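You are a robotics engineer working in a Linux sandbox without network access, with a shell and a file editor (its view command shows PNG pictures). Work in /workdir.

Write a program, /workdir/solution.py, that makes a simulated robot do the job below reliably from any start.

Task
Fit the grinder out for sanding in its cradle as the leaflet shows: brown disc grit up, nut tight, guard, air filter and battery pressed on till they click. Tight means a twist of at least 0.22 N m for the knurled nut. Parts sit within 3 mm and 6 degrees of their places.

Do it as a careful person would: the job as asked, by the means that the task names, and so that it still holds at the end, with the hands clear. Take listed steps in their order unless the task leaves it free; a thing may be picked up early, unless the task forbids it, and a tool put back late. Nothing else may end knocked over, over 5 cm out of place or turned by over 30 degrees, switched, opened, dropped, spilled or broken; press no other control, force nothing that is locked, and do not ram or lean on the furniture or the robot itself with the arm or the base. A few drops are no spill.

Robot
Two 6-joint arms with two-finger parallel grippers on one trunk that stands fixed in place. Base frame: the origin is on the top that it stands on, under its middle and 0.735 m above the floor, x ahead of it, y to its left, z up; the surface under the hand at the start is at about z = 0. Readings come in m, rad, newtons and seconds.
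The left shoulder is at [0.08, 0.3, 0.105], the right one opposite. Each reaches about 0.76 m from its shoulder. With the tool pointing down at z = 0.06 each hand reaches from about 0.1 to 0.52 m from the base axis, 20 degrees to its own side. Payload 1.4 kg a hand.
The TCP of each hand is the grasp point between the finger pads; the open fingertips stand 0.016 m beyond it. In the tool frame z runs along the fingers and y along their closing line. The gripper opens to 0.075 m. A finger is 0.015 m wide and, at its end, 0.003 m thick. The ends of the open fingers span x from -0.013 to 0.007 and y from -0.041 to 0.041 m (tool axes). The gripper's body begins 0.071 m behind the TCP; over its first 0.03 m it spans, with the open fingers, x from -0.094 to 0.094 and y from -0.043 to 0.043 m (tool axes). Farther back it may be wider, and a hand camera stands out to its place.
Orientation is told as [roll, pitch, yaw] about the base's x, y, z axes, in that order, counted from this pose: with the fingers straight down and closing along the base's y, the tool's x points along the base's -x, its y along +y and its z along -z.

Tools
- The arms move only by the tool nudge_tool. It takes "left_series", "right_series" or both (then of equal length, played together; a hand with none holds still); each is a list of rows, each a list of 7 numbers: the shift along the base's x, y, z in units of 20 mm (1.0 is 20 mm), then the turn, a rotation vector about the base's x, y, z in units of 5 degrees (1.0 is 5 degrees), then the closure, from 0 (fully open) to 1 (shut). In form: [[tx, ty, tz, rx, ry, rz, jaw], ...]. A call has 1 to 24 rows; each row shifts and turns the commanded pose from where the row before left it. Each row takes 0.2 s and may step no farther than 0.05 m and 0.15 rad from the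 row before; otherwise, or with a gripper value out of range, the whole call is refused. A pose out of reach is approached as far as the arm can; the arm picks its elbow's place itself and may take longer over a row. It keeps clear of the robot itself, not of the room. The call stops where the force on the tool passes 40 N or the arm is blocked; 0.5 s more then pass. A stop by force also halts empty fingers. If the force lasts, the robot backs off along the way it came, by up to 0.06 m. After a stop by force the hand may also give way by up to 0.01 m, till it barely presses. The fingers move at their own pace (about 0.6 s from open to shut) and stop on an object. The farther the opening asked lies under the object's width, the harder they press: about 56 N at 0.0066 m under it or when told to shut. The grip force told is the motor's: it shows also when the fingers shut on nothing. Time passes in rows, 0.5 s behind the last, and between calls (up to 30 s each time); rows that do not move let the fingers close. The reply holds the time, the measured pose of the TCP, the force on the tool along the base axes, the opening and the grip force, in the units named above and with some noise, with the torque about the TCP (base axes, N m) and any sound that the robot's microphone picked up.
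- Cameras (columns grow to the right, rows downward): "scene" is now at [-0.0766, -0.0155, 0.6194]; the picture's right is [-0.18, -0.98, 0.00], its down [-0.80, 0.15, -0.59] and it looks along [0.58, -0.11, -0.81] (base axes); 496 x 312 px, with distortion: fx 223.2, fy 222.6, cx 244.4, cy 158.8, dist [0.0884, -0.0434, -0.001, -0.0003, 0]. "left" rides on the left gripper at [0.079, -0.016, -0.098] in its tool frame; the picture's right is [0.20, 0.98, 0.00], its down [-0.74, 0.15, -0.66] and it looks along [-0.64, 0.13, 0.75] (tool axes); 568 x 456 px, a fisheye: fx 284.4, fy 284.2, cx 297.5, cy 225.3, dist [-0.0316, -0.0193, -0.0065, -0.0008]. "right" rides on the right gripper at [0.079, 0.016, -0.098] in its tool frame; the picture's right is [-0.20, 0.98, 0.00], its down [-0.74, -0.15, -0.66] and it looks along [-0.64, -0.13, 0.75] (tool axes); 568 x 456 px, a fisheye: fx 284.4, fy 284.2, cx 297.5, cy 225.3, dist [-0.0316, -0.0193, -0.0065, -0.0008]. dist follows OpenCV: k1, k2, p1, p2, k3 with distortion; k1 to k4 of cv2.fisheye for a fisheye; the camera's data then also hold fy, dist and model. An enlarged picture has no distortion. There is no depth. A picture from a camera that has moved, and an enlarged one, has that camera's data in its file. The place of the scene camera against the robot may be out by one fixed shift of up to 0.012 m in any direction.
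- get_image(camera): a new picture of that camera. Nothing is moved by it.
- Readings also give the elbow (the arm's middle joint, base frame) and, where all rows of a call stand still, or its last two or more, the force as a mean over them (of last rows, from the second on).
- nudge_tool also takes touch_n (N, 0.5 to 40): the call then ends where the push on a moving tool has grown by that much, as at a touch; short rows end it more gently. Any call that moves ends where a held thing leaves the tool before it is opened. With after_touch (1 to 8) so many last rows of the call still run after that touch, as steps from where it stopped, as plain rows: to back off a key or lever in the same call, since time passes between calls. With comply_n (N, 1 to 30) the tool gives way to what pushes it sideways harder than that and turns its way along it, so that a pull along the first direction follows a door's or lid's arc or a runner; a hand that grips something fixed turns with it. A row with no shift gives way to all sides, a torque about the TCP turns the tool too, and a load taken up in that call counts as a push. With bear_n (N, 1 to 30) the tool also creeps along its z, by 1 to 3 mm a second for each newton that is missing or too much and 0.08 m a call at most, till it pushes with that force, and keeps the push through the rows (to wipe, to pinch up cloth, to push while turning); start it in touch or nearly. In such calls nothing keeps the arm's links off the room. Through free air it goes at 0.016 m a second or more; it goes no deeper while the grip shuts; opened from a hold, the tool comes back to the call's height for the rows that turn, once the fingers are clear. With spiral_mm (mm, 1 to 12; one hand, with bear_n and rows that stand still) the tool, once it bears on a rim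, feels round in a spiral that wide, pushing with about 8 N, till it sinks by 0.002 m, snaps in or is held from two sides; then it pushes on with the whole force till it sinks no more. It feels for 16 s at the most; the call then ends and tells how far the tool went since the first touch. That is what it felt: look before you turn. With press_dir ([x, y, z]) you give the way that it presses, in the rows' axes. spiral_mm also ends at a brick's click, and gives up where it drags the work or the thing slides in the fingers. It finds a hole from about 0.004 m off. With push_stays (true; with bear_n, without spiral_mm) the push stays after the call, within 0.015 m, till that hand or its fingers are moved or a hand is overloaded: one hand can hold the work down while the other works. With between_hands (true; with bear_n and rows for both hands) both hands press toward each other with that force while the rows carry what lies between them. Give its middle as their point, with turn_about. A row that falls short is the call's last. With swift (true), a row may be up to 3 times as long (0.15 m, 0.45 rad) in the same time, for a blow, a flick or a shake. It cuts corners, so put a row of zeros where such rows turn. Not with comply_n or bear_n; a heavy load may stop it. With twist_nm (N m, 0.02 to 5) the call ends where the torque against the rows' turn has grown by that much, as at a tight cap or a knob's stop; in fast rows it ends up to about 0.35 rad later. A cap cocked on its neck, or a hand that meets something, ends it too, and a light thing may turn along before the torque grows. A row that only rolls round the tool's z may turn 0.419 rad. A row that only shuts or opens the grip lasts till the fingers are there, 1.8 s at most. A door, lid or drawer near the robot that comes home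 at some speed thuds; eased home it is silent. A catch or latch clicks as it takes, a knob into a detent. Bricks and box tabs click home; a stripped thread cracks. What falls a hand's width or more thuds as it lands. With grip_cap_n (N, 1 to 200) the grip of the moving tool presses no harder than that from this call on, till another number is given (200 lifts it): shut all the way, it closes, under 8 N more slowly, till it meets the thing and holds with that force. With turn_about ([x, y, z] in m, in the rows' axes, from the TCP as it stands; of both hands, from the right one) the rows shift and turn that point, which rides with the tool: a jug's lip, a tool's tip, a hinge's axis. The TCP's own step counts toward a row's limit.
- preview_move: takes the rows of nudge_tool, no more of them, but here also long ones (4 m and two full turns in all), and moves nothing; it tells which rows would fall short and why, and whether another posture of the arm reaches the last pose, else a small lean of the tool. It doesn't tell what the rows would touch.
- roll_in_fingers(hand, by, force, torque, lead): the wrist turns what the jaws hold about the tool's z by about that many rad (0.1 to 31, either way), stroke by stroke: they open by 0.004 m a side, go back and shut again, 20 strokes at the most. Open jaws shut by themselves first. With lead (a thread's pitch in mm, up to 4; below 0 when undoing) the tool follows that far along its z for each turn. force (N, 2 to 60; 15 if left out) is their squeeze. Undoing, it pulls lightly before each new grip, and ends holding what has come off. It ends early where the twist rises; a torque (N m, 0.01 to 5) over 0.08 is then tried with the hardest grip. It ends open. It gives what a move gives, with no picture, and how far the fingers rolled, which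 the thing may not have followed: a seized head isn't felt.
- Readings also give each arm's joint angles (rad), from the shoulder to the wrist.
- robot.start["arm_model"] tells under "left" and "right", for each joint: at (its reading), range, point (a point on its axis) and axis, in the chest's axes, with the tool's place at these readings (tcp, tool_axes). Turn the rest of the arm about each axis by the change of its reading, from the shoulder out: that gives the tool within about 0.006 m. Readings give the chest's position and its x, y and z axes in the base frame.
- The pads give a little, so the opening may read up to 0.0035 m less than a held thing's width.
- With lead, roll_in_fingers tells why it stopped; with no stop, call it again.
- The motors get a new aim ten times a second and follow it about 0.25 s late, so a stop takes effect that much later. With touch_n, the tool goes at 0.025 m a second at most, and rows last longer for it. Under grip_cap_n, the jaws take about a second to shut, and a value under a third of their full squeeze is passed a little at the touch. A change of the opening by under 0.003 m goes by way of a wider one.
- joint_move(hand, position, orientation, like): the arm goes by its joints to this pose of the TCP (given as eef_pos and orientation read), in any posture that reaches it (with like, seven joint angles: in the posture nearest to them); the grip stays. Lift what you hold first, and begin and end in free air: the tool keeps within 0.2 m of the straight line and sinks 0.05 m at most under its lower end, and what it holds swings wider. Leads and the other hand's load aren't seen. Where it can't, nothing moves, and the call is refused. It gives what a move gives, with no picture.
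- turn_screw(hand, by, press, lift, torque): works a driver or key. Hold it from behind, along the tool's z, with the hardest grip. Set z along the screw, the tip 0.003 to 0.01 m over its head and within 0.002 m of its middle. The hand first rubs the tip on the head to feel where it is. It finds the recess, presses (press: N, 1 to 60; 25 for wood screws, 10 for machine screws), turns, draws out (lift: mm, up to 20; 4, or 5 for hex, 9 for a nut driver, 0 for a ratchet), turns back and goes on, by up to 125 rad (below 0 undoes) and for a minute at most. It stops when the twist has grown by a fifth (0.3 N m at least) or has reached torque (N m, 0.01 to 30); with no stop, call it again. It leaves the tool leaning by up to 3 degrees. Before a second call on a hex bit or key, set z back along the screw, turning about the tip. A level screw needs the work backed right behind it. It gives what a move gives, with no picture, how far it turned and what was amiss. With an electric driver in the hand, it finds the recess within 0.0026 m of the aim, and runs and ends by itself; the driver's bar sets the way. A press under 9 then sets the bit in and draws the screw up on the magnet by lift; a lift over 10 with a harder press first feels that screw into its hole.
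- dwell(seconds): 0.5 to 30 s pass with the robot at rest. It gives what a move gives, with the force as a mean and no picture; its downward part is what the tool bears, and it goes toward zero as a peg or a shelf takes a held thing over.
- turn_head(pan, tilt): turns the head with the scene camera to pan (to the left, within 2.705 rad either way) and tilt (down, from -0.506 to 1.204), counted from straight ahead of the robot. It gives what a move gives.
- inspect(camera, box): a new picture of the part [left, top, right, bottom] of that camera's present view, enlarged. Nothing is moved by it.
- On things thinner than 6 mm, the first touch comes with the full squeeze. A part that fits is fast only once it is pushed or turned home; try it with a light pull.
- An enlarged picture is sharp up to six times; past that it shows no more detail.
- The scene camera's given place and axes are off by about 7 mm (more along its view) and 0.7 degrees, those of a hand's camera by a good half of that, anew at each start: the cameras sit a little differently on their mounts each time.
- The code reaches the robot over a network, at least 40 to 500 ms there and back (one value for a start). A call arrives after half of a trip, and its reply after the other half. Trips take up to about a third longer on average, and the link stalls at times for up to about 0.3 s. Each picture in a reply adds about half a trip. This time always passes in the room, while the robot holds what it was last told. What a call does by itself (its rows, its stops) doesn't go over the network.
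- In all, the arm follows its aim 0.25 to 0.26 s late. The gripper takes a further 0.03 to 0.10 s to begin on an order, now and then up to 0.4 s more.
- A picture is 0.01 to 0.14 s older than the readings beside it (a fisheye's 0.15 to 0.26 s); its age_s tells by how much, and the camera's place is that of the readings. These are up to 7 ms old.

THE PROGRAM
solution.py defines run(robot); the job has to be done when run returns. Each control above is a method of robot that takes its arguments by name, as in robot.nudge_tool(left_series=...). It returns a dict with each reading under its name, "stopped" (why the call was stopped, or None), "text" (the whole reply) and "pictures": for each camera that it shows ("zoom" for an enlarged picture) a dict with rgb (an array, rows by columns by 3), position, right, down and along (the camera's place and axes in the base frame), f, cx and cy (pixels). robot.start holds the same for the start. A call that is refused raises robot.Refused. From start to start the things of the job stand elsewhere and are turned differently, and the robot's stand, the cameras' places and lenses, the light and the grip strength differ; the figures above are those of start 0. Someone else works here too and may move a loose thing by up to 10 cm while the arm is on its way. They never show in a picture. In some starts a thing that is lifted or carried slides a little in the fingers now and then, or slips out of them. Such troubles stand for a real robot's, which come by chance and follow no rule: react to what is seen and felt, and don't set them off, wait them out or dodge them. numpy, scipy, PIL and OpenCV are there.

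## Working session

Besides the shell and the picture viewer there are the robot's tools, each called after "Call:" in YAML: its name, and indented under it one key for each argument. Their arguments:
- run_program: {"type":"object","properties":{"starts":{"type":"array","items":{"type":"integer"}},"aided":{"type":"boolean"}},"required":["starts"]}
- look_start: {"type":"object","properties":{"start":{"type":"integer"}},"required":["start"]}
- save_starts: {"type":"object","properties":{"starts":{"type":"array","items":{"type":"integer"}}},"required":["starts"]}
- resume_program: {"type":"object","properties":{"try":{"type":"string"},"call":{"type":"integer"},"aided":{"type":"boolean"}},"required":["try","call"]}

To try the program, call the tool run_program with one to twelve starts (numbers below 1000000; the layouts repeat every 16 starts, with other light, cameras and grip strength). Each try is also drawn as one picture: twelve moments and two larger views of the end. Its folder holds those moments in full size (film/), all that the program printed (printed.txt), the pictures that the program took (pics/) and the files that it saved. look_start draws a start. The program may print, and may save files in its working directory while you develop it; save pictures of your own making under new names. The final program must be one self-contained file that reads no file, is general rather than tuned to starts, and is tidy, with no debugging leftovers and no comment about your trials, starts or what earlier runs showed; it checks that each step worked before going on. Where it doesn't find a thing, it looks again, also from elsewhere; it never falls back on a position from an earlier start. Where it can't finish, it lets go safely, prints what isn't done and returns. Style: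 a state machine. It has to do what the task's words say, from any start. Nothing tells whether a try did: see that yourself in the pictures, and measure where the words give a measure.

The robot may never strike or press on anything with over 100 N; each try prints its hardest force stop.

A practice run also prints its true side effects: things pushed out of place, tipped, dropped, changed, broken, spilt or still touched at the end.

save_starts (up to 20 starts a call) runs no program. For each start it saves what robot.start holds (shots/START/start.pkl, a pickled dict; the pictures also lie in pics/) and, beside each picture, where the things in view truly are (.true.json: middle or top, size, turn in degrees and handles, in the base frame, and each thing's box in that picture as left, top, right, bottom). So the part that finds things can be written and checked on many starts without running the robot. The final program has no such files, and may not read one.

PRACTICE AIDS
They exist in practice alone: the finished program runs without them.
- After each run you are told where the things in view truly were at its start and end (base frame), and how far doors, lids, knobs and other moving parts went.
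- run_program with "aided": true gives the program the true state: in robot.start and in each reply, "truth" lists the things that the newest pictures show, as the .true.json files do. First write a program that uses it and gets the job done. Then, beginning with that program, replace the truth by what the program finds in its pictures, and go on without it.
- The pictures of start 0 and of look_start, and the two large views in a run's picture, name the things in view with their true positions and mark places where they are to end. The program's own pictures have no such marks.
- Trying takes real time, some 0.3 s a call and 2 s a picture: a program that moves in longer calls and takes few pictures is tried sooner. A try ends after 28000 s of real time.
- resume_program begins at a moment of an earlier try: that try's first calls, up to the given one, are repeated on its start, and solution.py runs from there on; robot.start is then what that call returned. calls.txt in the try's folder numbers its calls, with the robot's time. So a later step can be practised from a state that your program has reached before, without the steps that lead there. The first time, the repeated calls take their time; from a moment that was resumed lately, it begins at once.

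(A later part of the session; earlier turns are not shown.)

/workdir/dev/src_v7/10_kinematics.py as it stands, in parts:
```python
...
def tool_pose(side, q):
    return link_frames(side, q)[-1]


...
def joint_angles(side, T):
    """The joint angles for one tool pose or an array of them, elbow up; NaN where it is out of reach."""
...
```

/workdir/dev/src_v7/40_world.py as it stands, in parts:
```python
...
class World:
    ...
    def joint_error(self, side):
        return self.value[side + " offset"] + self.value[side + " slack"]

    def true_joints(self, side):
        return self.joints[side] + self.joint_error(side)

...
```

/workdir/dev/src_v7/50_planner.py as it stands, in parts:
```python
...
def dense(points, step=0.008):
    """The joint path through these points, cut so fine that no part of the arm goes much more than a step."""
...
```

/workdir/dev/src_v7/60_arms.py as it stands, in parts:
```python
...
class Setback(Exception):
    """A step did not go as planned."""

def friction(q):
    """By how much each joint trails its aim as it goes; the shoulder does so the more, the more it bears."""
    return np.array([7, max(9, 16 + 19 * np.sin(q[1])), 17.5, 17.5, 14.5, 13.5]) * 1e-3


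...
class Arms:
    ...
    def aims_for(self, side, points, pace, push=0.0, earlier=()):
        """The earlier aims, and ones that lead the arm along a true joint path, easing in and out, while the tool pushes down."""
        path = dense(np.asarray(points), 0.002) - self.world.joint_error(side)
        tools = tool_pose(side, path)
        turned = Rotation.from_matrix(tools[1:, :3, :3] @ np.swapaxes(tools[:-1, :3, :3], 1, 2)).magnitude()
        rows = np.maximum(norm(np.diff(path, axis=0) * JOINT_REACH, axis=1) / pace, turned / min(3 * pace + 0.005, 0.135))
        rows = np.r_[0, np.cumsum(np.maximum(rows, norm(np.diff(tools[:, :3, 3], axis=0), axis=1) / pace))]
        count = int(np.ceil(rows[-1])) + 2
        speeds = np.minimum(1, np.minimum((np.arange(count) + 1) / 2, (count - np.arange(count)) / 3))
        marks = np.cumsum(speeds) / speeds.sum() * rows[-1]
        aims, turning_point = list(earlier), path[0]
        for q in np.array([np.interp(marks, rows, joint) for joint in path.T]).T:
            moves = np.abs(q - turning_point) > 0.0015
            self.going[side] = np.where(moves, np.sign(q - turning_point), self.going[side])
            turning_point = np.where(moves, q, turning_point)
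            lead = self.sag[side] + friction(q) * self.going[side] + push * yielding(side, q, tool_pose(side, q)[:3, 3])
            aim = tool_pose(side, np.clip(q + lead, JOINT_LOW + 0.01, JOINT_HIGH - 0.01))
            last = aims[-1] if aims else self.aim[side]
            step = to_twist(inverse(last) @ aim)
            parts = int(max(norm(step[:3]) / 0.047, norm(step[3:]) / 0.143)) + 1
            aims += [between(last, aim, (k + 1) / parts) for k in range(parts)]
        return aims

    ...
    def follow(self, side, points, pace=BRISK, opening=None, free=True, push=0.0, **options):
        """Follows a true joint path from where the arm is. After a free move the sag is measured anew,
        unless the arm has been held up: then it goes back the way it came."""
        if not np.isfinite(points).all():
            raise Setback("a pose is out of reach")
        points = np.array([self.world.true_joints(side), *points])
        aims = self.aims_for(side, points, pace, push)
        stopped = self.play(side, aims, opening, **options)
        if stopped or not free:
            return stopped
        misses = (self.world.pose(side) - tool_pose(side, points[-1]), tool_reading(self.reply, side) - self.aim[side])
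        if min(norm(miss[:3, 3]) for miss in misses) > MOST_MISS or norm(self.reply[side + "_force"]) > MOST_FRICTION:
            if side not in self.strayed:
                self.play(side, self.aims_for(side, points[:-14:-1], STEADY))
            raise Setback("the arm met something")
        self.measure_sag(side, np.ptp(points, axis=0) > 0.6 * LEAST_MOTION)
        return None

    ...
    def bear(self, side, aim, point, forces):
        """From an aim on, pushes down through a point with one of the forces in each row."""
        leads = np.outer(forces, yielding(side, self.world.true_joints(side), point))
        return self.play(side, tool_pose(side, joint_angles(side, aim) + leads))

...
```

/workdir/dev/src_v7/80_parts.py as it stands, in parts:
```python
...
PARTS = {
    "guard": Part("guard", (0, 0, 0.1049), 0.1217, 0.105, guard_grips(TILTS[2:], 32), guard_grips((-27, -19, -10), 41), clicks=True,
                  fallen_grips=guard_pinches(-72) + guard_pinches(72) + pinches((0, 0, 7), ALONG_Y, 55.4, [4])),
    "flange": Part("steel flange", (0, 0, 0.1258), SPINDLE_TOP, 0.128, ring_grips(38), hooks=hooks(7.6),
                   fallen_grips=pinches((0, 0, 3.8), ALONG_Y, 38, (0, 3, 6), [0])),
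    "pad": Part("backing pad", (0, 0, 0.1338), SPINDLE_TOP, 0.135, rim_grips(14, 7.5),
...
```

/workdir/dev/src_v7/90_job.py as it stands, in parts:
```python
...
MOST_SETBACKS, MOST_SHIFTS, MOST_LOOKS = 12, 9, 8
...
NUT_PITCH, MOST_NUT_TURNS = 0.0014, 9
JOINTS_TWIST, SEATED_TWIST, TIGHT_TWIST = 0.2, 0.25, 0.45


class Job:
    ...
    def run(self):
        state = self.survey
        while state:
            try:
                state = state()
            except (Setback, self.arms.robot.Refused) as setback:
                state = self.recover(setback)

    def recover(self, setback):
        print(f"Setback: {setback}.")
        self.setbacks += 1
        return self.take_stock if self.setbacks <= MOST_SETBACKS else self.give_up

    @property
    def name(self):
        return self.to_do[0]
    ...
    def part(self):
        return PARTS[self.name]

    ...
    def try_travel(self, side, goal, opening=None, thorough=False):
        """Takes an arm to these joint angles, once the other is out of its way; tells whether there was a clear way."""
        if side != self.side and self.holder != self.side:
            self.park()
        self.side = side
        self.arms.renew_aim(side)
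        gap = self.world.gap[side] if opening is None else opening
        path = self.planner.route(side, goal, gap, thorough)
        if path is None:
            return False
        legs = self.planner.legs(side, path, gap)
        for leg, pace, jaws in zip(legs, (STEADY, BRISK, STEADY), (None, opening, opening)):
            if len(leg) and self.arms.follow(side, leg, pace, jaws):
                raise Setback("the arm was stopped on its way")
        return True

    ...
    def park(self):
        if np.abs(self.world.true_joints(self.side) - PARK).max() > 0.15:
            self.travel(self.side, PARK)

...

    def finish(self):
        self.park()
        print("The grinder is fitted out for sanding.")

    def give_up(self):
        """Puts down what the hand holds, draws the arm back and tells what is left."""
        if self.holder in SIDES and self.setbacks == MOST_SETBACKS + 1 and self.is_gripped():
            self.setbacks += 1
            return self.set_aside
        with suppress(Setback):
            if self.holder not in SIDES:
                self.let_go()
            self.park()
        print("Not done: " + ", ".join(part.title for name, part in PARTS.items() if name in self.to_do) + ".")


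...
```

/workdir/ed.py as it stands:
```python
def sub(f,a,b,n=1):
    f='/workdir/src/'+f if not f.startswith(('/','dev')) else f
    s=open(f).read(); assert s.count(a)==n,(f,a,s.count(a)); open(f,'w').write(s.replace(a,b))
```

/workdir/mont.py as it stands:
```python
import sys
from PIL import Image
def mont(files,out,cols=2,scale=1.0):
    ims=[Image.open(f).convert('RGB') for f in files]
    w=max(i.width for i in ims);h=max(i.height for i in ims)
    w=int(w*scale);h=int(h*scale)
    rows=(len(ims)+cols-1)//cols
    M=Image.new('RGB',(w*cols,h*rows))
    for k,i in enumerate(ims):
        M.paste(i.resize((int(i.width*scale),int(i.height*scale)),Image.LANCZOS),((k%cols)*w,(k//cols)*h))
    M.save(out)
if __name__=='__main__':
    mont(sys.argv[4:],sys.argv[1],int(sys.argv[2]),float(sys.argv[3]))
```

```bash
cd /workdir && cat src/10_kinematics.py; tail -32 runs/055_start226/calls.txt | tr '\n' ';'; ls runs/055_start226 runs/055_start226/pics | tail -50 | tr '\n' ' '
```

```text
# ---------------------------------------------------------------------------------------------------------------------
# The arms' kinematics
# ---------------------------------------------------------------------------------------------------------------------

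SIDES = {"left": 1.0, "right": -1.0}
JOINT_LOW = np.array([-2.58309, -1.53589, 0.03491, -1.53589, 0.03491, -2.05949])
JOINT_HIGH = np.array([3.01942, 2.05949, 3.05433, 1.53589, 3.10669, 2.05949])
SHOULDER, UPPER_ARM, FOREARM, WRIST = 0.02, 0.264, (0.245, 0.06), 0.074
ROLL_TO_TOOL = shift(0.1663, 0, -0.044) @ turn(1, np.pi / 2)
FINGERS_DOWN = np.diag([-1.0, 1.0, -1.0, 1.0])
FULL_GAP = 0.075


def base_of(side):
    return np.array([0.06, 0.3 * SIDES[side], 0.105])


def link_frames(side, q):
    """The frames of the six links and of the tool, for one set of joint angles or an array of sets."""
    s, q = SIDES[side], np.moveaxis(np.asarray(q), -1, 0)
    steps = (shift(*base_of(side)) @ turn(2, -s * q[0]), shift(x=SHOULDER) @ turn(1, q[1]),
             shift(z=UPPER_ARM) @ turn(1, q[2] - np.pi / 2), shift(x=FOREARM[0], z=FOREARM[1]) @ turn(1, q[3]),
             shift(x=WRIST) @ turn(2, s * (q[4] - np.pi / 2)), turn(0, -s * q[5]), ROLL_TO_TOOL)
    frames = [steps[0]]
    for step in steps[1:]:
        frames.append(frames[-1] @ step)
    return frames


def tool_pose(side, q):
    return link_frames(side, q)[-1]


def joint_twists(side, q):
    """Each joint's twist about the base frame's origin, as columns."""
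    s = SIDES[side]
    columns = []
    for frame, axis in zip(link_frames(side, q), (-s * EZ, EY, EY, EY, s * EZ, -s * EX)):
        axis = frame[:3, :3] @ axis
        columns.append(np.r_[np.cross(frame[:3, 3], axis), axis])
    return np.array(columns).T


def joint_angles(side, T):
    """The joint angles for one tool pose or an array of them, elbow up; NaN where it is out of reach."""
    s, F = SIDES[side], T @ inverse(ROLL_TO_TOOL)
    w = F[..., :3, 3] - base_of(side)
    swing = np.arctan2(w[..., 1], w[..., 0])
    G = turn(2, -swing) @ F
    bend = np.arcsin(np.clip(G[..., 1, 0], -1, 1))
    pitch = wrap(np.arctan2(-G[..., 2, 0], G[..., 0, 0]) - np.pi / 2) + np.pi / 2
    H = turn(2, -bend) @ turn(1, -pitch) @ G
    out = np.hypot(w[..., 0], w[..., 1]) - SHOULDER - WRIST * np.cos(pitch)
    up = w[..., 2] + WRIST * np.sin(pitch)
    forearm = np.hypot(*FOREARM)
    cosine = (out ** 2 + up ** 2 - UPPER_ARM ** 2 - forearm ** 2) / (2 * UPPER_ARM * forearm)
    elbow = np.arccos(np.where(np.abs(cosine) <= 1, cosine, np.nan))
    q2 = np.arctan2(out, up) - np.arctan2(forearm * np.sin(elbow), UPPER_ARM + forearm * np.cos(elbow))
    q3 = elbow + np.arctan2(FOREARM[1], FOREARM[0])
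    return np.stack([-s * swing, q2, q3, pitch + np.pi / 2 - q2 - q3, s * bend + np.pi / 2,
                     -s * np.arctan2(H[..., 2, 1], H[..., 1, 1])], -1)


def joint_room(q):
    """How far the joints are from their limits, the arm from being stretched or folded, and the wrist from standing
    over the first joint; below zero if out of reach."""
    room, slopes = np.minimum(q - JOINT_LOW, JOINT_HIGH - q).min(-1), np.cumsum(q[..., 1:4], -1)
    out = SHOULDER + np.sin(slopes) @ (UPPER_ARM, FOREARM[0], WRIST) - FOREARM[1] * np.cos(slopes[..., 1])
    return np.nan_to_num(np.min([room, (q[..., 2] - 0.4) / 2, 3.02 - q[..., 2] - q[..., 3] / 2, 4 * (out - 0.06)], 0), nan=-1.0)


def pointing(heading, tilt, roll=0.0):
    """The tool's turn with its fingers tilted from straight down toward a heading."""
    return turn(2, heading) @ turn(1, -tilt) @ FINGERS_DOWN @ turn(2, roll)


def tool_reading(reply, side):
    turned = Rotation.from_euler("xyz", reply[side + "_orientation"]).as_matrix()
    return pose(reply[side + "_eef_pos"], turned) @ FINGERS_DOWN


174 364.4 s inspect;175 365.0 s inspect;176 368.4 s nudge_tool;177 368.6 s inspect;178 369.3 s inspect;179 372.5 s nudge_tool;180 372.7 s inspect;181 373.3 s inspect;182 375.1 s nudge_tool;183 380.6 s nudge_tool;184 382.8 s nudge_tool;185 388.4 s nudge_tool;186 390.2 s nudge_tool;187 390.3 s inspect;188 396.7 s nudge_tool;189 398.3 s nudge_tool;190 400.4 s nudge_tool;191 400.6 s get_image;192 403.9 s nudge_tool;193 404.1 s inspect;194 406.8 s nudge_tool;195 410.4 s nudge_tool;196 412.1 s nudge_tool;197 415.2 s nudge_tool;198 415.4 s inspect;199 417.4 s nudge_tool;200 421.7 s nudge_tool;201 421.8 s inspect;202 422.3 s inspect;203 425.9 s nudge_tool;204 426.1 s inspect;205 426.7 s inspect;181_left.json 181_left.png 183_zoom.json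 183_zoom.png 192_zoom.json 192_zoom.png 194_zoom.json 194_zoom.png 195_zoom.json 195_zoom.png 197_zoom.json 197_zoom.png 198_zoom.json 198_zoom.png 200_zoom.json 200_zoom.png 201_zoom.json 201_zoom.png 203_zoom.json 203_zoom.png 204_zoom.json 204_zoom.png 207_zoom.json 207_zoom.png 208_zoom.json 208_zoom.png 210_zoom.json 210_zoom.png 211_zoom.json 211_zoom.png 213_zoom.json 213_zoom.png 214_zoom.json 214_zoom.png 221_zoom.json 221_zoom.png 225_right.json 225_right.png 227_zoom.json 227_zoom.png 233_zoom.json 233_zoom.png 236_zoom.json 236_zoom.png 237_zoom.json 237_zoom.png 239_zoom.json 239_zoom.png 240_zoom.json 240_zoom.png 
```

View /workdir/runs/055_start226/film.png

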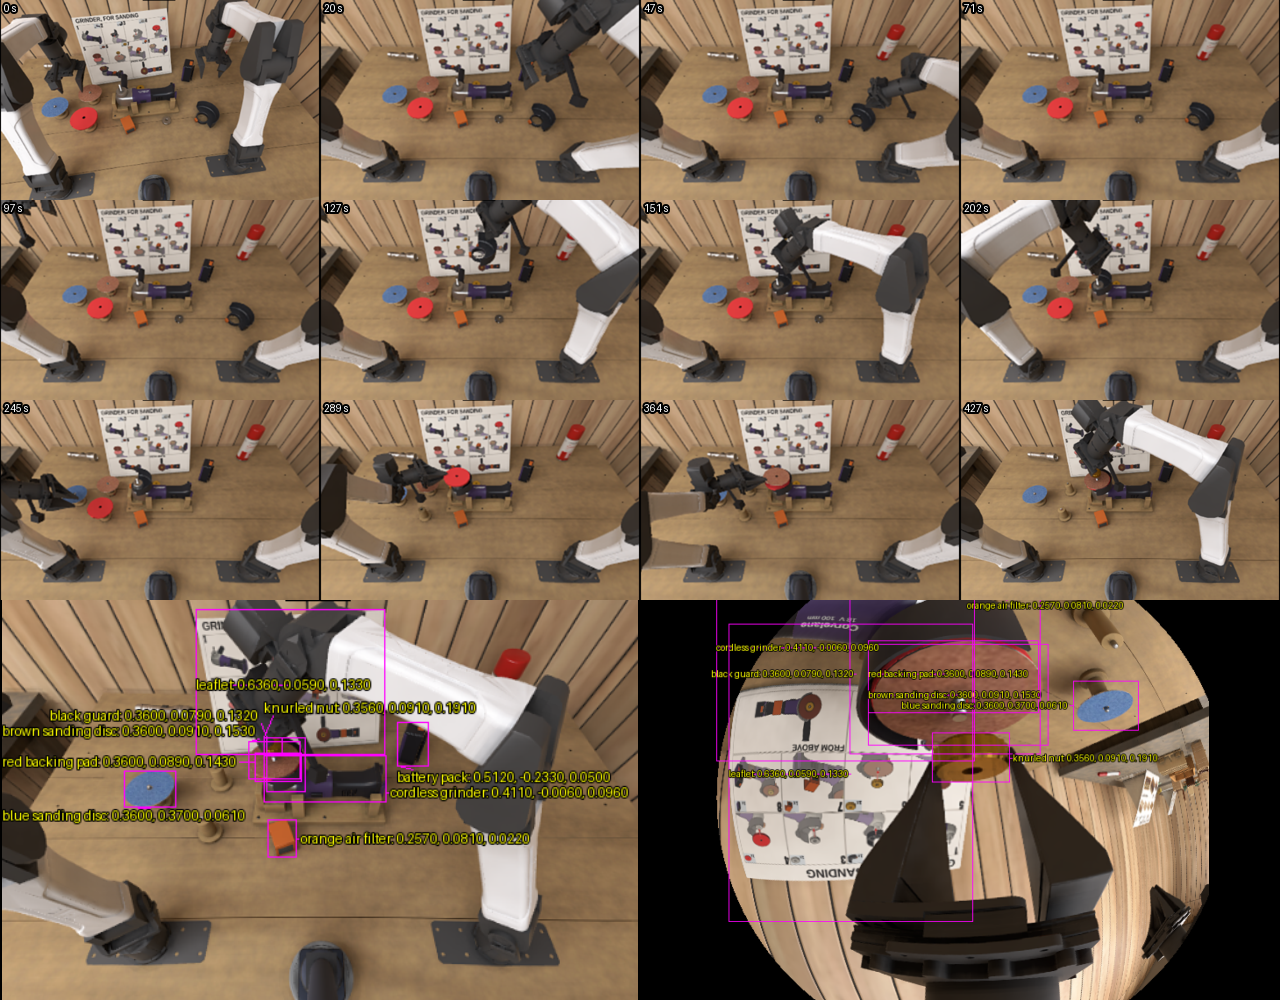

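```bash
cd /workdir && cd runs/055_start226/pics && python3 /workdir/mont.py /tmp/a.png 3 1 233_zoom.png 236_zoom.png 237_zoom.png 239_zoom.png 240_zoom.png; for f in 233 237 239; do cat ${f}_zoom.json | tr -d ' \n' | cut -c1-330; echo; done; cd /workdir; cat src/50_planner.py
```

```text
{"position":[0.488,-0.0997,0.0966],"right":[-0.9866,-0.1415,0.0814],"down":[0.053,0.1938,0.9796],"along":[-0.1544,0.9708,-0.1837],"f":1336.6,"cx":286.4,"cy":476.8,"age_s":0.205}

{"position":[0.2586,0.0112,0.2285],"right":[-0.6139,0.785,0.0833],"down":[0.1921,0.0462,0.9803],"along":[0.7657,0.6177,-0.1791],"f":553.3,"cx":324.9,"cy":566.5,"age_s":0.217}

{"position":[0.2605,0.011,0.2374],"right":[-0.6057,0.7879,0.1115],"down":[0.2198,0.0311,0.975],"along":[0.7647,0.615,-0.192],"f":542.9,"cx":329.6,"cy":576.1,"age_s":0.229}

# ---------------------------------------------------------------------------------------------------------------------
# Clearance and routes. Joint angles here are the true ones.
# ---------------------------------------------------------------------------------------------------------------------

PARK = np.array([-0.5, -0.1, 1.1, 1.2, np.pi / 2, 0.0])
JOINT_REACH = np.array([0.5, 0.5, 0.45, 0.25, 0.2, 0.12])
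ROUTE_CLEARANCE, AMPLE_CLEARANCE = 0.025, 0.018
CRUISING_HEIGHT = 0.14
FINGER_WEIGHT = 2.5
LEAST_ROOM, AMPLE_ROOM = 0.07, 0.2


def bounds_shape():
    """The far end and the sides of the bench, which the arms keep out of."""
    s = Shape()
    s.block((615, -900, 0), (900, 900, 200))
    s.block((730, -900, 0), (900, 900, 900))
    for side in (-1, 1):
        s.block((-300, side * 790, 0), (900, side * 900, 900))
    return s.finish()


FIXTURES = [(pillar_shape(62, 700), np.eye(4)), (bounds_shape(), np.eye(4)),
            *((arm_foot_shape(), shift(*base_of(side)[:2])) for side in SIDES)]


def other(side):
    return "left" if side == "right" else "right"


def dense(points, step=0.008):
    """The joint path through these points, cut so fine that no part of the arm goes much more than a step."""
    path = [points[0]]
        count = max(1, int(np.ceil(norm((b - a) * JOINT_REACH) / step)))
        path += list(np.linspace(a, b, count + 1)[1:])


def near_as_can(side, T):
    """The joint angles for a tool pose, drawn in where it is too far and tilted outward where it is too high."""
    outward, steps = unit((T[:3, 3] - base_of(side)) * (1, 1, 0)), np.array(sorted(lattice(range(20), range(16)), key=sum))
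    poses = np.tile(T, (len(steps), 1, 1))
    poses[:, :3, 3] -= 0.006 * steps[:, :1] * outward
    poses[:, :3, :3] = Rotation.from_rotvec(3 * DEG * steps[:, 1:] * np.cross(outward, EZ)).as_matrix() @ T[:3, :3]
    Q, low, high = joint_angles(side, poses), JOINT_LOW + LEAST_ROOM + 0.02, JOINT_HIGH - LEAST_ROOM - 0.02
    return np.clip(Q[np.argmax((Q[:, 2] > 0.56) & (Q[:, 3] < high[3]))], low, high)


def grown_path(start, goal, is_clear):
    """Grows a tree of clear ways from either end, by random steps, till the two can be joined; None if they cannot."""
    random, trees = np.random.default_rng(0), ([[start]], [[goal]])
    for k in range(1200):
        tree, far_tree = trees[k % 2], trees[1 - k % 2]
        way = tree[max(random.integers(len(tree), size=2))]
        step = way[-1] + random.normal(0, random.choice((0.01, 0.03, 0.08)), 6) / JOINT_REACH
        if is_clear(way[-1], step):
            tree.append([*way, step])
            nearest = min(far_tree, key=lambda far: norm((far[-1] - step) * JOINT_REACH))
            if is_clear(step, nearest[-1]):
                return dense((tree[-1] + nearest[::-1])[::1 - 2 * (k % 2)])
    return None


def ball_gaps(centres, radii, balls):
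    return (norm(centres[:, :, None] - balls[..., None, :, :3], axis=-1) - radii[:, None] - balls[..., None, :, 3]).min((1, 2))


class Planner:
    def __init__(self, world):
        self.world = world

    def obstacles(self, but=()):
        return FIXTURES + self.world.placed(but)

    def load(self, side):
        """The points of what this hand holds, in the tool frame."""
        name = self.world.held_by(side)
        return carry(self.world.value[name], self.world.shapes[name].skin) if name else None

    def far_arm(self, side):
        """The other arm as balls and shapes. Unless it holds something, it is taken to be parked."""
        world, far = self.world, other(side)
        name = world.held_by(far)
        if name:
            return world.balls(far), [(world.shape(thing), world.pose(thing)) for thing in (far, name)]
        hand = np.r_[carry(tool_pose(far, PARK), np.array([[0, 0, -0.07]]))[0], 0.12]
        return np.vstack([arm_balls(far, PARK), hand]), []

    @staticmethod
    def distance(X, radii, obstacles, close=False):
        """The least distance of each set of balls. In close work, that of the fingers counts several times."""
        fine = close & (radii == 0)
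        distance = X[..., 2] + 0.01 * fine
        for shape, T in obstacles:
            near = norm(X - carry(T, shape.middle[None]), axis=-1) < shape.reach + radii + ROUTE_CLEARANCE
            matters = np.broadcast_to(radii + ROUTE_CLEARANCE, near.shape)[near]
            distance[near] = np.minimum(distance[near], shape.distance(carry(inverse(T), X[near]), matters))
        return ((distance - radii) * np.where(fine, FINGER_WEIGHT, 1)).min(-1)

    @staticmethod
    def edge_distance(tools, gap, obstacles, wanted, matters):
        """The hand's distance from the things' edges, which may be thin enough to pass between its points."""
        distance, tools = np.ones(len(tools)), tools[wanted]
        edges = np.vstack([carry(T, shape.P) for shape, T in obstacles])
        edges = edges[norm(edges[:, None] - tools[::20, :3, 3], axis=2).min(1, initial=1) < 0.14]
        X = (edges - tools[:, None, :3, 3]) @ tools[:, :3, :3]
        distance[wanted] = hand_shape(round(gap / MM)).distance(X, matters).min(1, initial=1)
        return distance

    def clearance(self, side, Q, gap, obstacles, load=None, close=False):
        """For each set of joint angles, the arm's least distance from everything; -1 where it is out of reach."""
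        result = np.full(len(Q), -1.0)
        reached = np.flatnonzero(joint_room(Q) > LEAST_ROOM)
        hand, (far_arm, far_shapes) = hand_balls(side, round(gap / MM)), self.far_arm(side)
        obstacles = obstacles + far_shapes
        for part in np.split(reached, range(300, len(reached), 300)) if len(reached) else ():
            frames = link_frames(side, Q[part])
            groups = {link: carry(frames[link], balls[:, :3]) for link, balls in {**LINK_BALLS, 6: hand}.items()}
            X = np.concatenate([groups[link] for link in (2, 3, 4, 6)], 1)
            radii = np.concatenate([LINK_BALLS[2], LINK_BALLS[3], LINK_BALLS[4], hand])[:, 3]
            least = np.minimum(self.distance(X, radii, obstacles, close), ball_gaps(X[:, ::2], radii[::2], far_arm))
            own = np.concatenate([np.insert(groups[link], 3, LINK_BALLS[link][:, 3], 2) for link in (1, 2)], 1)
            least = np.minimum(least, ball_gaps(groups[6][:, ::-7], hand[::-7, 3], own) + 0.012)
            weight, wanted = (FINGER_WEIGHT, least > 0) if close else (1, (least > 0) & (least < ROUTE_CLEARANCE))
            if wanted.any():
                least = np.minimum(least, weight * self.edge_distance(frames[6], gap, obstacles, wanted, AMPLE_CLEARANCE / weight))
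            if load is not None:
                least = np.minimum(least, self.distance(carry(frames[6], load), np.zeros(len(load)), obstacles, close))
            result[part] = np.minimum(least, ROUTE_CLEARANCE)
        return result

    def ease(self, side, tools, gaps, obstacles):
        """For each row of tool poses, from 0 (cannot be passed through) to 1 (with room to spare everywhere)."""
        Q = joint_angles(side, tools)
        gaps = np.broadcast_to(gaps, Q.shape[:2])
        ease = np.clip((joint_room(Q).min(1) - LEAST_ROOM) / AMPLE_ROOM, 0, 1)
        for k, gap in product(range(Q.shape[1]), np.unique(gaps)):
            rows = (ease > 0) & (gaps[:, k] == gap)
            clearance = self.clearance(side, Q[rows, k], gap, obstacles, close=True)
            ease[rows] = np.clip(clearance / AMPLE_CLEARANCE, 0, ease[rows])
        return ease

    def route(self, side, goal, gap, thorough=False):
        """A clear joint path to the goal, or None. If none of the usual ways is clear, a thorough search may go on."""
        start, obstacles, load = self.world.true_joints(side), self.obstacles(), self.load(side)
        start = np.clip(start, JOINT_LOW + LEAST_ROOM + 0.01, JOINT_HIGH - LEAST_ROOM - 0.01)
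        ends = np.array([start, goal])
        at_ends, end_tips = self.clearance(side, ends, gap, obstacles, load), tool_pose(side, ends)[:, :3, 3]
        if at_ends[1] < 0.002:
            return None

        def is_clear(points, share):
            path = dense(points, 0.012)
            tips = tool_pose(side, path)[:, :3, 3]
            funnels = end_tips[:, 2] + 1.5 * norm(tips[:, None, :2] - end_tips[:, :2], axis=2) - 0.015
            if (tips[:, 2] < np.minimum(funnels.min(1), CRUISING_HEIGHT)).any():
                return False
            from_ends = norm((path[:, None] - ends) * JOINT_REACH, axis=2)
            needed = np.minimum((at_ends + 0.15 * from_ends).min(1), ROUTE_CLEARANCE - 0.002)
            needed -= 0.0015 + (1 - share) * np.abs(needed)
            return all((self.clearance(side, path[k::4], gap, obstacles, load) >= needed[k::4]).all() for k in (2, 0, 1, 3))

        def raised(q, by):
            upright = near_as_can(side, shift(z=by) @ tool_pose(side, q))
            return upright if joint_room(upright) > LEAST_ROOM else q - 2.2 * by * np.eye(6)[1]

        def length(points):
            return norm(np.diff(points, axis=0) * JOINT_REACH, axis=1).sum()

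        ups, downs = ([raised(q, by) for by in (0.0, 0.03, 0.06, 0.1, 0.15, 0.2)] for q in ends)
        ways = [[start, up, down, goal] for up, down in product(ups, downs)]
        ways += [[start, up, np.r_[start[0], PARK[1:]], np.r_[goal[0], PARK[1:]], down, goal]
                 for up, down in product(ups[:4], downs[:4])]
        backs = [near_as_can(side, tool_pose(side, start) @ shift(z=-by)) for by in (0.025, 0.05)]
        ways += [[start, back, raised(back, by), down, goal] for back, by, down in product(backs, (0.06, 0.12, 0.18), downs[:3])]
        ways += [[start, ups[1], (start + goal + PARK) / 3 + detour, downs[1], goal]
                 for detour in np.random.default_rng(0).normal(0, 0.4, (40, 6))]
        ways = sorted(product(map(np.array, ways), (1, 0.6)), key=lambda way: length(way[0]) - 0.6 * way[1])
        path = next((dense(way) for way, share in ways if is_clear(way, share)), None)
        return grown_path(start, goal, lambda *points: is_clear(points, 0.5)) if path is None and thorough else path

    def legs(self, side, path, gap):
        """Cuts a path into its tight beginning, its roomy middle and its tight end."""
        roomy = np.flatnonzero(self.clearance(side, path, gap, self.obstacles(), self.load(side)) > AMPLE_CLEARANCE)
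        first, last = roomy[[0, -1]] if len(roomy) > 4 else (0, 0)
        return np.split(path[1:], (first, len(path) if last == len(path) - 1 else max(first, last - 2)))
```

View /tmp/a.png

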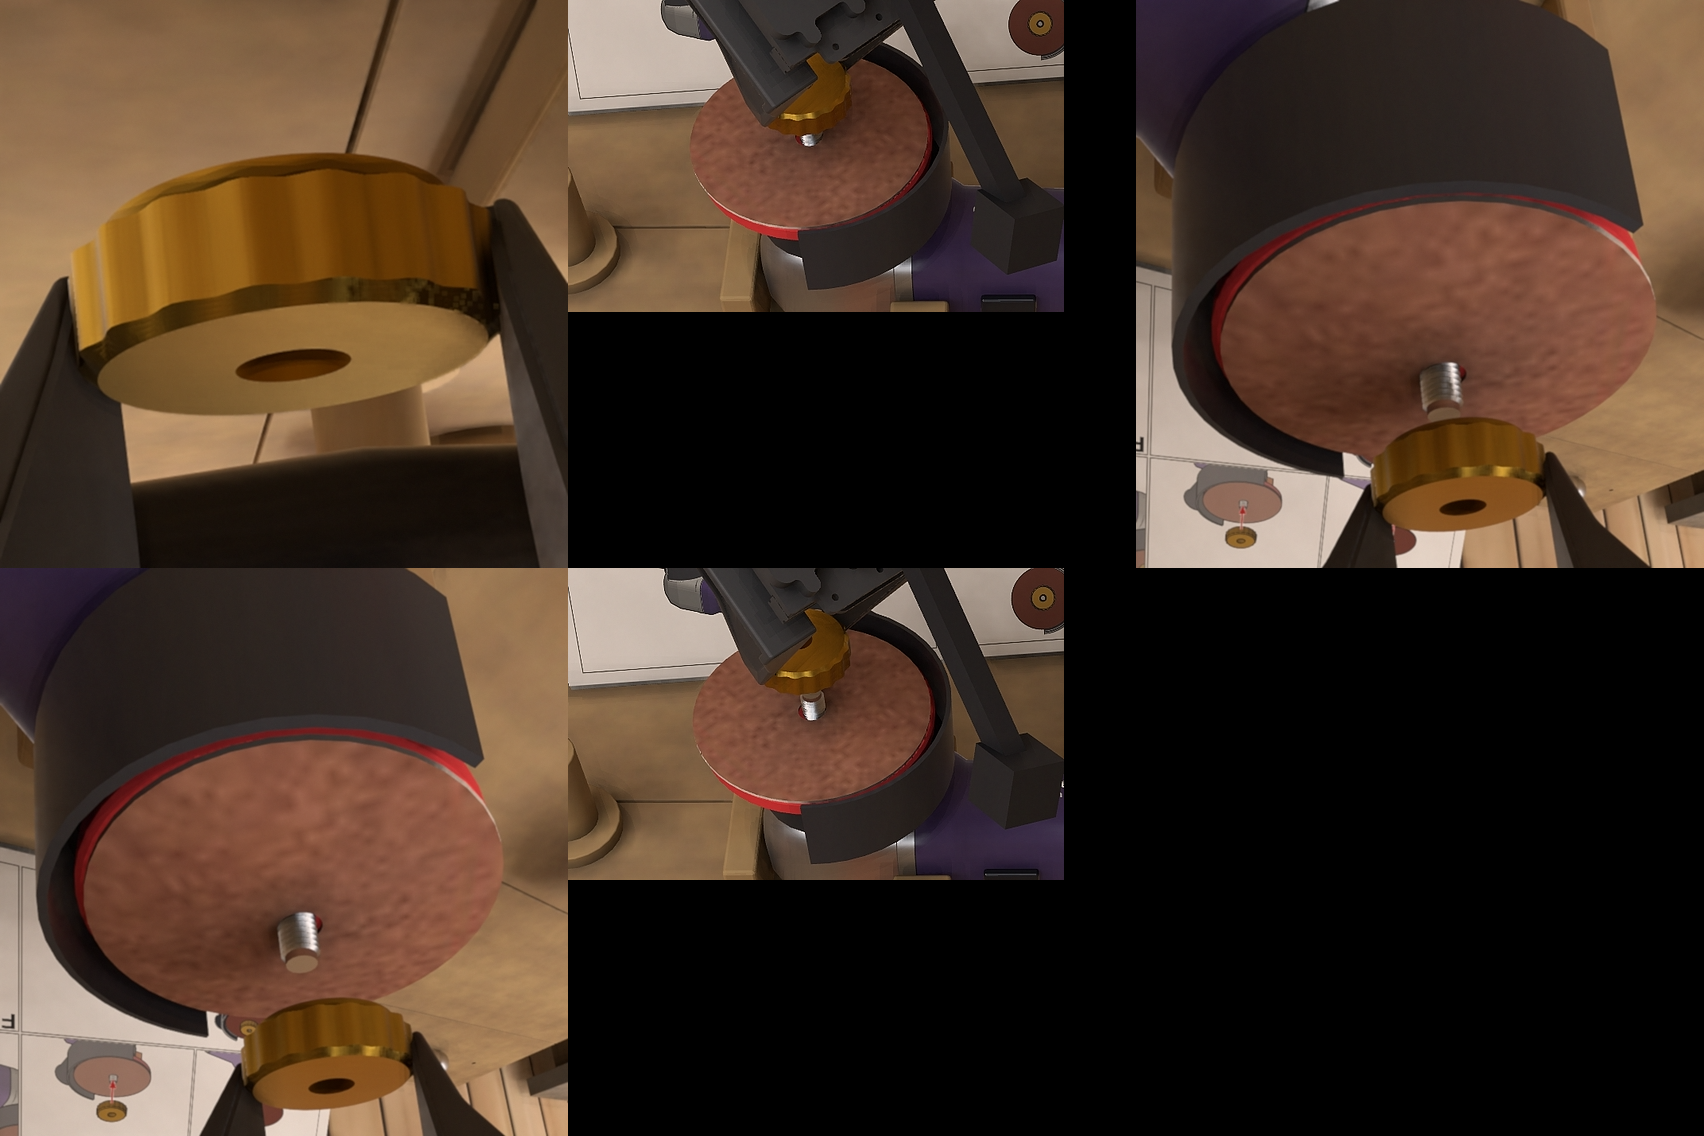

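```bash
cd /workdir && PYTHONPATH=. python3 - <<'EOF'
from ed import sub
sub('60_arms.py','''        if not np.isfinite(points).all():
            raise Setback("a pose is out of reach")
        points = np.array([self.world.true_joints(side), *points])
''','''        points = np.array([self.world.true_joints(side), *points])
''')
sub('60_arms.py','''        path = dense(np.asarray(points), 0.002) - self.world.joint_error(side)
''','''        path = dense(in_reach(points), 0.002) - self.world.joint_error(side)
''')
sub('60_arms.py','''def friction(q):''','''def in_reach(joints):
    if not np.isfinite(joints).all():
        raise Setback("a pose is out of reach")
    return np.asarray(joints)


def friction(q):''')
sub('60_arms.py','''tool_pose(side, joint_angles(side, aim) + leads))''','''tool_pose(side, in_reach(joint_angles(side, aim)) + leads))''')
sub('90_job.py','''            except (Setback, self.arms.robot.Refused) as setback:
''','''            except (Setback, self.arms.robot.Refused, *RECKONING_ERRORS) as setback:
''')
sub('90_job.py','''        self.setbacks += 1
        return self.take_stock if self.setbacks <= MOST_SETBACKS else self.give_up
''','''        self.setbacks += 1
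        if not self.to_do or self.setbacks > MOST_SETBACKS + 3:
            return self.report
        return self.take_stock if self.setbacks <= MOST_SETBACKS else self.give_up
''')
sub('90_job.py','''JOINTS_TWIST, SEATED_TWIST, TIGHT_TWIST = 0.2, 0.25, 0.45
''','''JOINTS_TWIST, SEATED_TWIST, TIGHT_TWIST = 0.2, 0.25, 0.45
RECKONING_ERRORS = (ArithmeticError, LookupError, ValueError, cv2.error)
''')
sub('90_job.py','''    def finish(self):
        self.park()
        print("The grinder is fitted out for sanding.")

    def give_up(self):
        """Puts down what the hand holds, draws the arm back and tells what is left."""
''','''    def give_up(self):
        """Puts down what the hand holds and draws the arm back."""
''')
sub('90_job.py','''            self.park()
        print("Not done: " + ", ".join(part.title for name, part in PARTS.items() if name in self.to_do) + ".")
''','''            self.park()
        return self.report

    def finish(self):
        self.park()
        return self.report

    def report(self):
        left = ", ".join(part.title for name, part in PARTS.items() if name in self.to_do)
        print(f"Not done: {left}." if left else "The grinder is fitted out for sanding.")
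''')
EOF
for s in 221 224 228; do echo $s; python3 - <<EOF
import re
L=[l.split() for l in open('/workdir/runs/055_start$s/calls.txt')]
print(' '.join(f"{l[0]}:{float(l[1]):.0f}{l[3][0]}" for l in L[135:275]))
EOF
done
```

```text
221
136:284n 137:284g 138:285i 139:288n 140:288g 141:288i 142:291n 143:291g 144:292i 145:295n 146:295g 147:295i 148:299n 149:299g 150:299i 151:300n 152:306n 153:307n 154:308n 155:314n 156:316n 157:316i 158:322n 159:323n 160:323g 161:326n 162:327i 163:330n 164:336n 165:336n 166:339n 167:343n 168:344n 169:348n 170:348i 171:352n 172:352i 173:352i 174:356n 175:356i 176:356i 177:359n 178:359i 179:360i 180:363n 181:363i 182:364i 183:366n 184:366i 185:367i 186:368n 187:373n 188:376n 189:381n 190:383n 191:383i 192:389n 193:389g 194:392n 195:392i 196:396n 197:400n 198:402n 199:405n 200:407n 201:408j 202:413n 203:413i 204:413i 205:413i 206:413i 207:413i 208:414i 209:414i 210:420n 211:420g 212:427n 213:427g 214:433n 215:433g 216:436n 217:436i 218:440n 219:444n 220:446n 221:449n 222:449i 223:455n 224:457n 225:457i 226:457i 227:460n 228:461i 229:461i 230:464n 231:464i 232:467n 233:468i 234:468i 235:469n 236:475n 237:477n 238:483n 239:484j 240:488n 241:490n 242:492n 243:492i 244:494n 245:494i 246:498n 247:499n 248:500n 249:504n 250:506n 251:510n 252:510i 253:512n 254:513n 255:518n 256:518n 257:523n 258:523i 259:525n 260:526n 261:530n 262:531n 263:535n 264:535i 265:537n 266:538n 267:543n 268:544n 269:548n 270:550n 271:551n 272:555n 273:556n 274:560n 275:562n
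224
136:322n 137:326n 138:326i 139:331n 140:331i 141:332i 142:335n 143:335i 144:336i 145:339n 146:339i 147:340i 148:343n 149:344i 150:344i 151:348n 152:348i 153:349i 154:352n 155:352i 156:353i 157:354n 158:360n 159:362n 160:367n 161:370n 162:370i 163:384n 164:385g 165:388n 166:388i 167:392n 168:396n 169:401n 170:407n 171:412n 172:414n 173:417n 174:421n 175:424n 176:424g 177:430n 178:431i 179:437n 180:438n 181:440n 182:440g 183:443n 184:444i 185:446n 186:450n 187:452n 188:454n 189:455i 190:457n 191:461n 192:461i 193:462i 194:467n 195:467i 196:468i 197:472n 198:472i 199:476n 200:476i 201:480n 202:480i 203:481i 204:483n 205:488n 206:490n 207:495n 208:500n 209:502n 210:504n 211:504i 212:507n 213:507i 214:511n 215:513n 216:514n 217:518n 218:520n 219:525n 220:525i 221:527n 222:529n 223:533n 224:534n 225:539n 226:539i 227:542n 228:543n 229:547n 230:549n 231:553n 232:554i 233:556n 234:557n 235:562n 236:563n 237:568n 238:569n 239:570n 240:574n 241:575n 242:580n 243:581n 244:582n 245:587n 246:589n 247:593n 248:595n 249:596n 250:600n 251:602n 252:606n 253:608n 254:609n 255:614n 256:615n 257:620n 258:621n 259:623n 260:627n 261:628n 262:633n 263:634n 264:636n 265:640n 266:641n 267:646n 268:647n 269:648n 270:652n 271:654n 272:658n 273:660n 274:661n 275:665n
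228
136:310i 137:311i 138:314n 139:315i 140:315i 141:319n 142:319i 143:320i 144:321n 145:327n 146:330n 147:335n 148:337n 149:337i 150:344n 151:344g 152:347n 153:348i 154:354n 155:354i 156:355i 157:361n 158:361g 159:365n 160:365i 161:368n 162:373n 163:375n 164:378n 165:378i 166:382n 167:384n 168:385j 169:389n 170:390i 171:390i 172:391i 173:391i 174:392i 175:392i 176:392i 177:400n 178:400g 179:406n 180:406g 181:410n 182:410i 183:413n 184:418n 185:420n 186:423n 187:423i 188:429n 189:431n 190:432i 191:432i 192:436n 193:436i 194:437i 195:440n 196:441i 197:444n 198:445i 199:448n 200:448i 201:449i 202:450n 203:454n 204:460n 205:462n 206:463j 207:467n 208:470n 209:471n 210:472i 211:474n 212:475i 213:479n 214:480n 215:482n 216:486n 217:487n 218:492n 219:492i 220:494n 221:496n 222:500n 223:501n 224:506n 225:506i 226:508n 227:510n 228:514n 229:515n 230:520n 231:520i 232:522n 233:523n 234:528n 235:529n 236:533n 237:535n 238:536n 239:541n 240:542n 241:546n 242:548n 243:549n 244:554n 245:555n 246:560n 247:561n 248:563n 249:567n 250:568n 251:573n 252:574n 253:575n 254:580n 255:581n 256:585n 257:587n 258:588n 259:593n 260:594n 261:598n 262:600n 263:602n 264:606n 265:607n 266:612n 267:613n 268:615n 269:619n 270:620n 271:625n 272:626n 273:628n 274:632n 275:634n
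```

```bash
cd /workdir && for s in 224 230; do echo $s; grep -n joint_move runs/055_start$s/calls.txt | tr '\n' ';'; echo; done; python3 - <<EOF
L=[l.split() for l in open('/workdir/runs/055_start224/calls.txt')]
print(' '.join(f"{l[0]}:{float(l[1]):.0f}{l[3][0]}" for l in L[320:]))
L=[l.split() for l in open('/workdir/runs/055_start230/calls.txt')]
print(' '.join(f"{l[0]}:{float(l[1]):.0f}{l[3][0]}" for l in L[45:200]))
EOF
```

```text
224
314:314 769.1 s joint_move;389:389 950.8 s joint_move;401:401 981.2 s joint_move;
230
83:83 194.8 s joint_move;95:95 211.8 s joint_move;473:473 1243.4 s joint_move;487:487 1273.8 s joint_move;
321:786n 322:789n 323:791n 324:794n 325:797n 326:798n 327:804n 328:806n 329:812n 330:812i 331:818n 332:820n 333:820g 334:823n 335:823i 336:827n 337:831n 338:833n 339:836n 340:836i 341:842n 342:843n 343:844i 344:844i 345:849n 346:849i 347:850i 348:853n 349:853i 350:856n 351:856i 352:857i 353:861n 354:862i 355:862i 356:864n 357:866n 358:867n 359:872n 360:877n 361:877i 362:883n 363:884g 364:887n 365:887i 366:891n 367:895n 368:896n 369:899n 370:900i 371:906n 372:909n 373:910i 374:914n 375:916n 376:921n 377:923n 378:928n 379:928g 380:931n 381:932i 382:934n 383:938n 384:940n 385:943n 386:943i 387:947n 388:950n 389:951j 390:954n 391:954i 392:955i 393:955i 394:955i 395:956i 396:956i 397:957i 398:970n 399:970g 400:980n 401:981j 402:987n 403:989n 404:989g 405:1002n 406:1004n 407:1009n 408:1009g 409:1025n 410:1025g 411:1029n 412:1030g 413:1033n 414:1033i 415:1036n 416:1039n 417:1041n 418:1044n 419:1044i 420:1051n 421:1052n 422:1053i 423:1058n 424:1059g 425:1061n 426:1061i 427:1065n 428:1068n 429:1070n 430:1072n 431:1073n 432:1079n 433:1083n 434:1085n 435:1090n 436:1090i 437:1095n 438:1095i 439:1100n 440:1101n 441:1107n 442:1108n 443:1111n 444:1117n 445:1119n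 446:1125n 447:1126n 448:1126g 449:1129n 450:1130i 451:1133n 452:1136n 453:1140n 454:1141n 455:1145n 456:1145i 457:1151n 458:1152n 459:1153i 460:1153i 461:1156n 462:1156i 463:1157i 464:1160n 465:1160i 466:1165n 467:1165i 468:1166i 469:1172n 470:1175n 471:1175i 472:1176i 473:1177n 474:1179n 475:1181n 476:1182n 477:1187n 478:1191n 479:1191i
46:116i 47:116g 48:122n 49:122g 50:123i 51:127n 52:127g 53:131n 54:132g 55:136n 56:136g 57:140n 58:140g 59:144n 60:144g 61:145i 62:148n 63:148g 64:149i 65:151n 66:153n 67:154n 68:160n 69:161n 70:162n 71:168n 72:168i 73:174n 74:177n 75:177g 76:180n 77:180i 78:184n 79:187n 80:189n 81:192n 82:194n 83:195j 84:200n 85:203n 86:203i 87:204i 88:204i 89:205i 90:205i 91:205i 92:206i 93:206i 94:206i 95:212j 96:217n 97:220n 98:221g 99:231n 100:234n 101:238n 102:239g 103:246n 104:251n 105:252g 106:260n 107:261i 108:261i 109:262i 110:262i 111:263i 112:263i 113:263i 114:264i 115:264i 116:274n 117:277n 118:278g 119:288n 120:291n 121:297n 122:299n 123:300g 124:308n 125:308g 126:318n 127:319g 128:328n 129:329g 130:339n 131:343n 132:343g 133:350n 134:353n 135:353g 136:360n 137:364n 138:364g 139:368n 140:368i 141:369i 142:369i 143:370i 144:370i 145:370i 146:371i 147:371i 148:372i 149:382n 150:384n 151:385g 152:395n 153:398n 154:404n 155:406n 156:407g 157:418n 158:422n 159:422g 160:429n 161:433n 162:433g 163:443n 164:443g 165:451n 166:454n 167:454g 168:463n 169:467n 170:467g 171:476n 172:477g 173:481n 174:481i 175:482i 176:482i 177:483i 178:483i 179:484i 180:484i 181:484i 182:485i 183:495n 184:498n 185:498g 186:510n 187:512n 188:518n 189:520n 190:520g 191:529n 192:529g 193:538n 194:538g 195:548n 196:552n 197:552g 198:560n 199:563n 200:563g
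```

View /workdir/runs/055_start230/film.png

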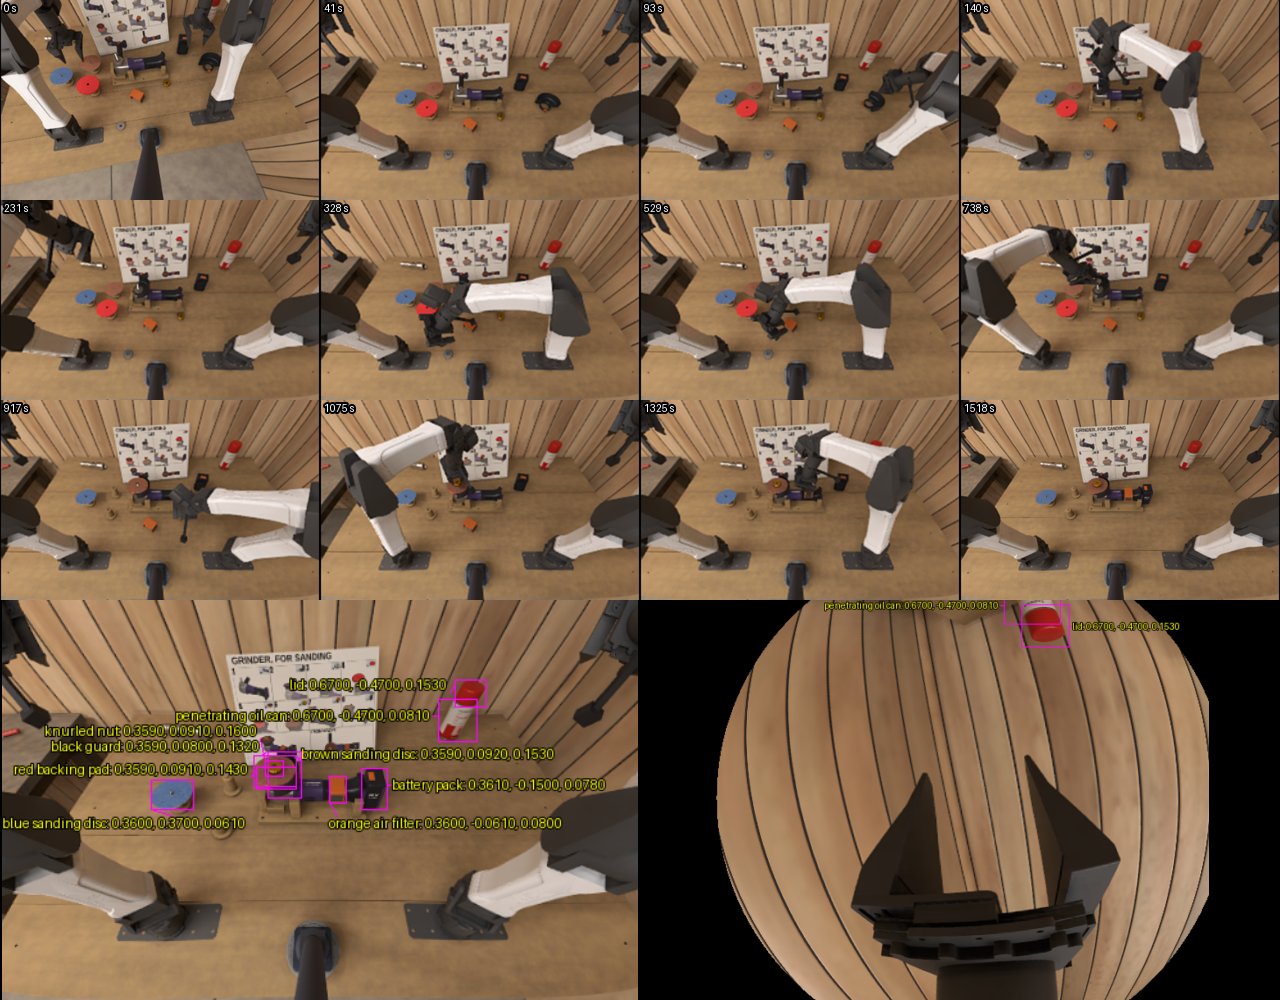

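```bash
cd /workdir/runs/055_start230/pics && ls *.png | sed -n 30,100p | tr '\n' ' '; grep -n "def flange_shape" -A14 /workdir/src/20_shapes.py
```

```text
083_right.png 084_zoom.png 093_zoom.png 098_right.png 100_zoom.png 111_zoom.png 112_zoom.png 113_zoom.png 114_zoom.png 115_zoom.png 116_zoom.png 117_zoom.png 118_zoom.png 119_zoom.png 124_left.png 129_right.png 133_left.png 136_zoom.png 137_zoom.png 138_zoom.png 139_zoom.png 140_zoom.png 141_zoom.png 142_zoom.png 143_zoom.png 144_zoom.png 148_left.png 154_right.png 157_right.png 159_right.png 162_right.png 165_right.png 169_left.png 172_right.png 174_zoom.png 175_zoom.png 177_zoom.png 178_zoom.png 179_zoom.png 180_zoom.png 181_zoom.png 182_zoom.png 183_zoom.png 186_left.png 192_right.png 196_right.png 199_left.png 202_left.png 205_right.png 209_left.png 211_left.png 213_zoom.png 214_zoom.png 215_zoom.png 216_zoom.png 217_zoom.png 218_zoom.png 219_zoom.png 220_zoom.png 221_zoom.png 225_left.png 230_right.png 233_right.png 235_right.png 238_right.png 242_left.png 245_right.png 248_left.png 250_zoom.png 251_zoom.png 253_zoom.png 214:def flange_shape():
215-    s = Shape(2.0)
216-    s.arc(5.9, 7.6, (0, 1), (-1, 1))
217-    s.arc(5.9, 0, (0, -1), (-1, -1))
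218-    s.arc(18.7, 7.3, (0, 1), (1, 0), 0.3)
219-    s.arc(18.7, 0.3, (0, -1), (1, 0), 0.3)
220-    s.rod((0, 0, 0.3), (0, 0, 7.3), 19)
221-    s.drum((19, 0), (19, 7.6))
222-    s.patch("grey", np.vstack([R * circle(12) + 7.6 * EZ for R in (9, 15)]))
223-    return s.finish(is_round=True)
224-
225-
226-def nut_shape():
227-    s = Shape(2.0)
228-    s.arc(5.2, 14, (0, 1), (-1, 0))
```

```bash
cd /workdir/runs/055_start230/pics && python3 /workdir/mont.py /tmp/a.png 3 1 098_right.png 124_left.png 129_right.png 133_left.png 157_right.png 159_right.png 114_zoom.png 115_zoom.png 116_zoom.png
```

```text
(no output)
```

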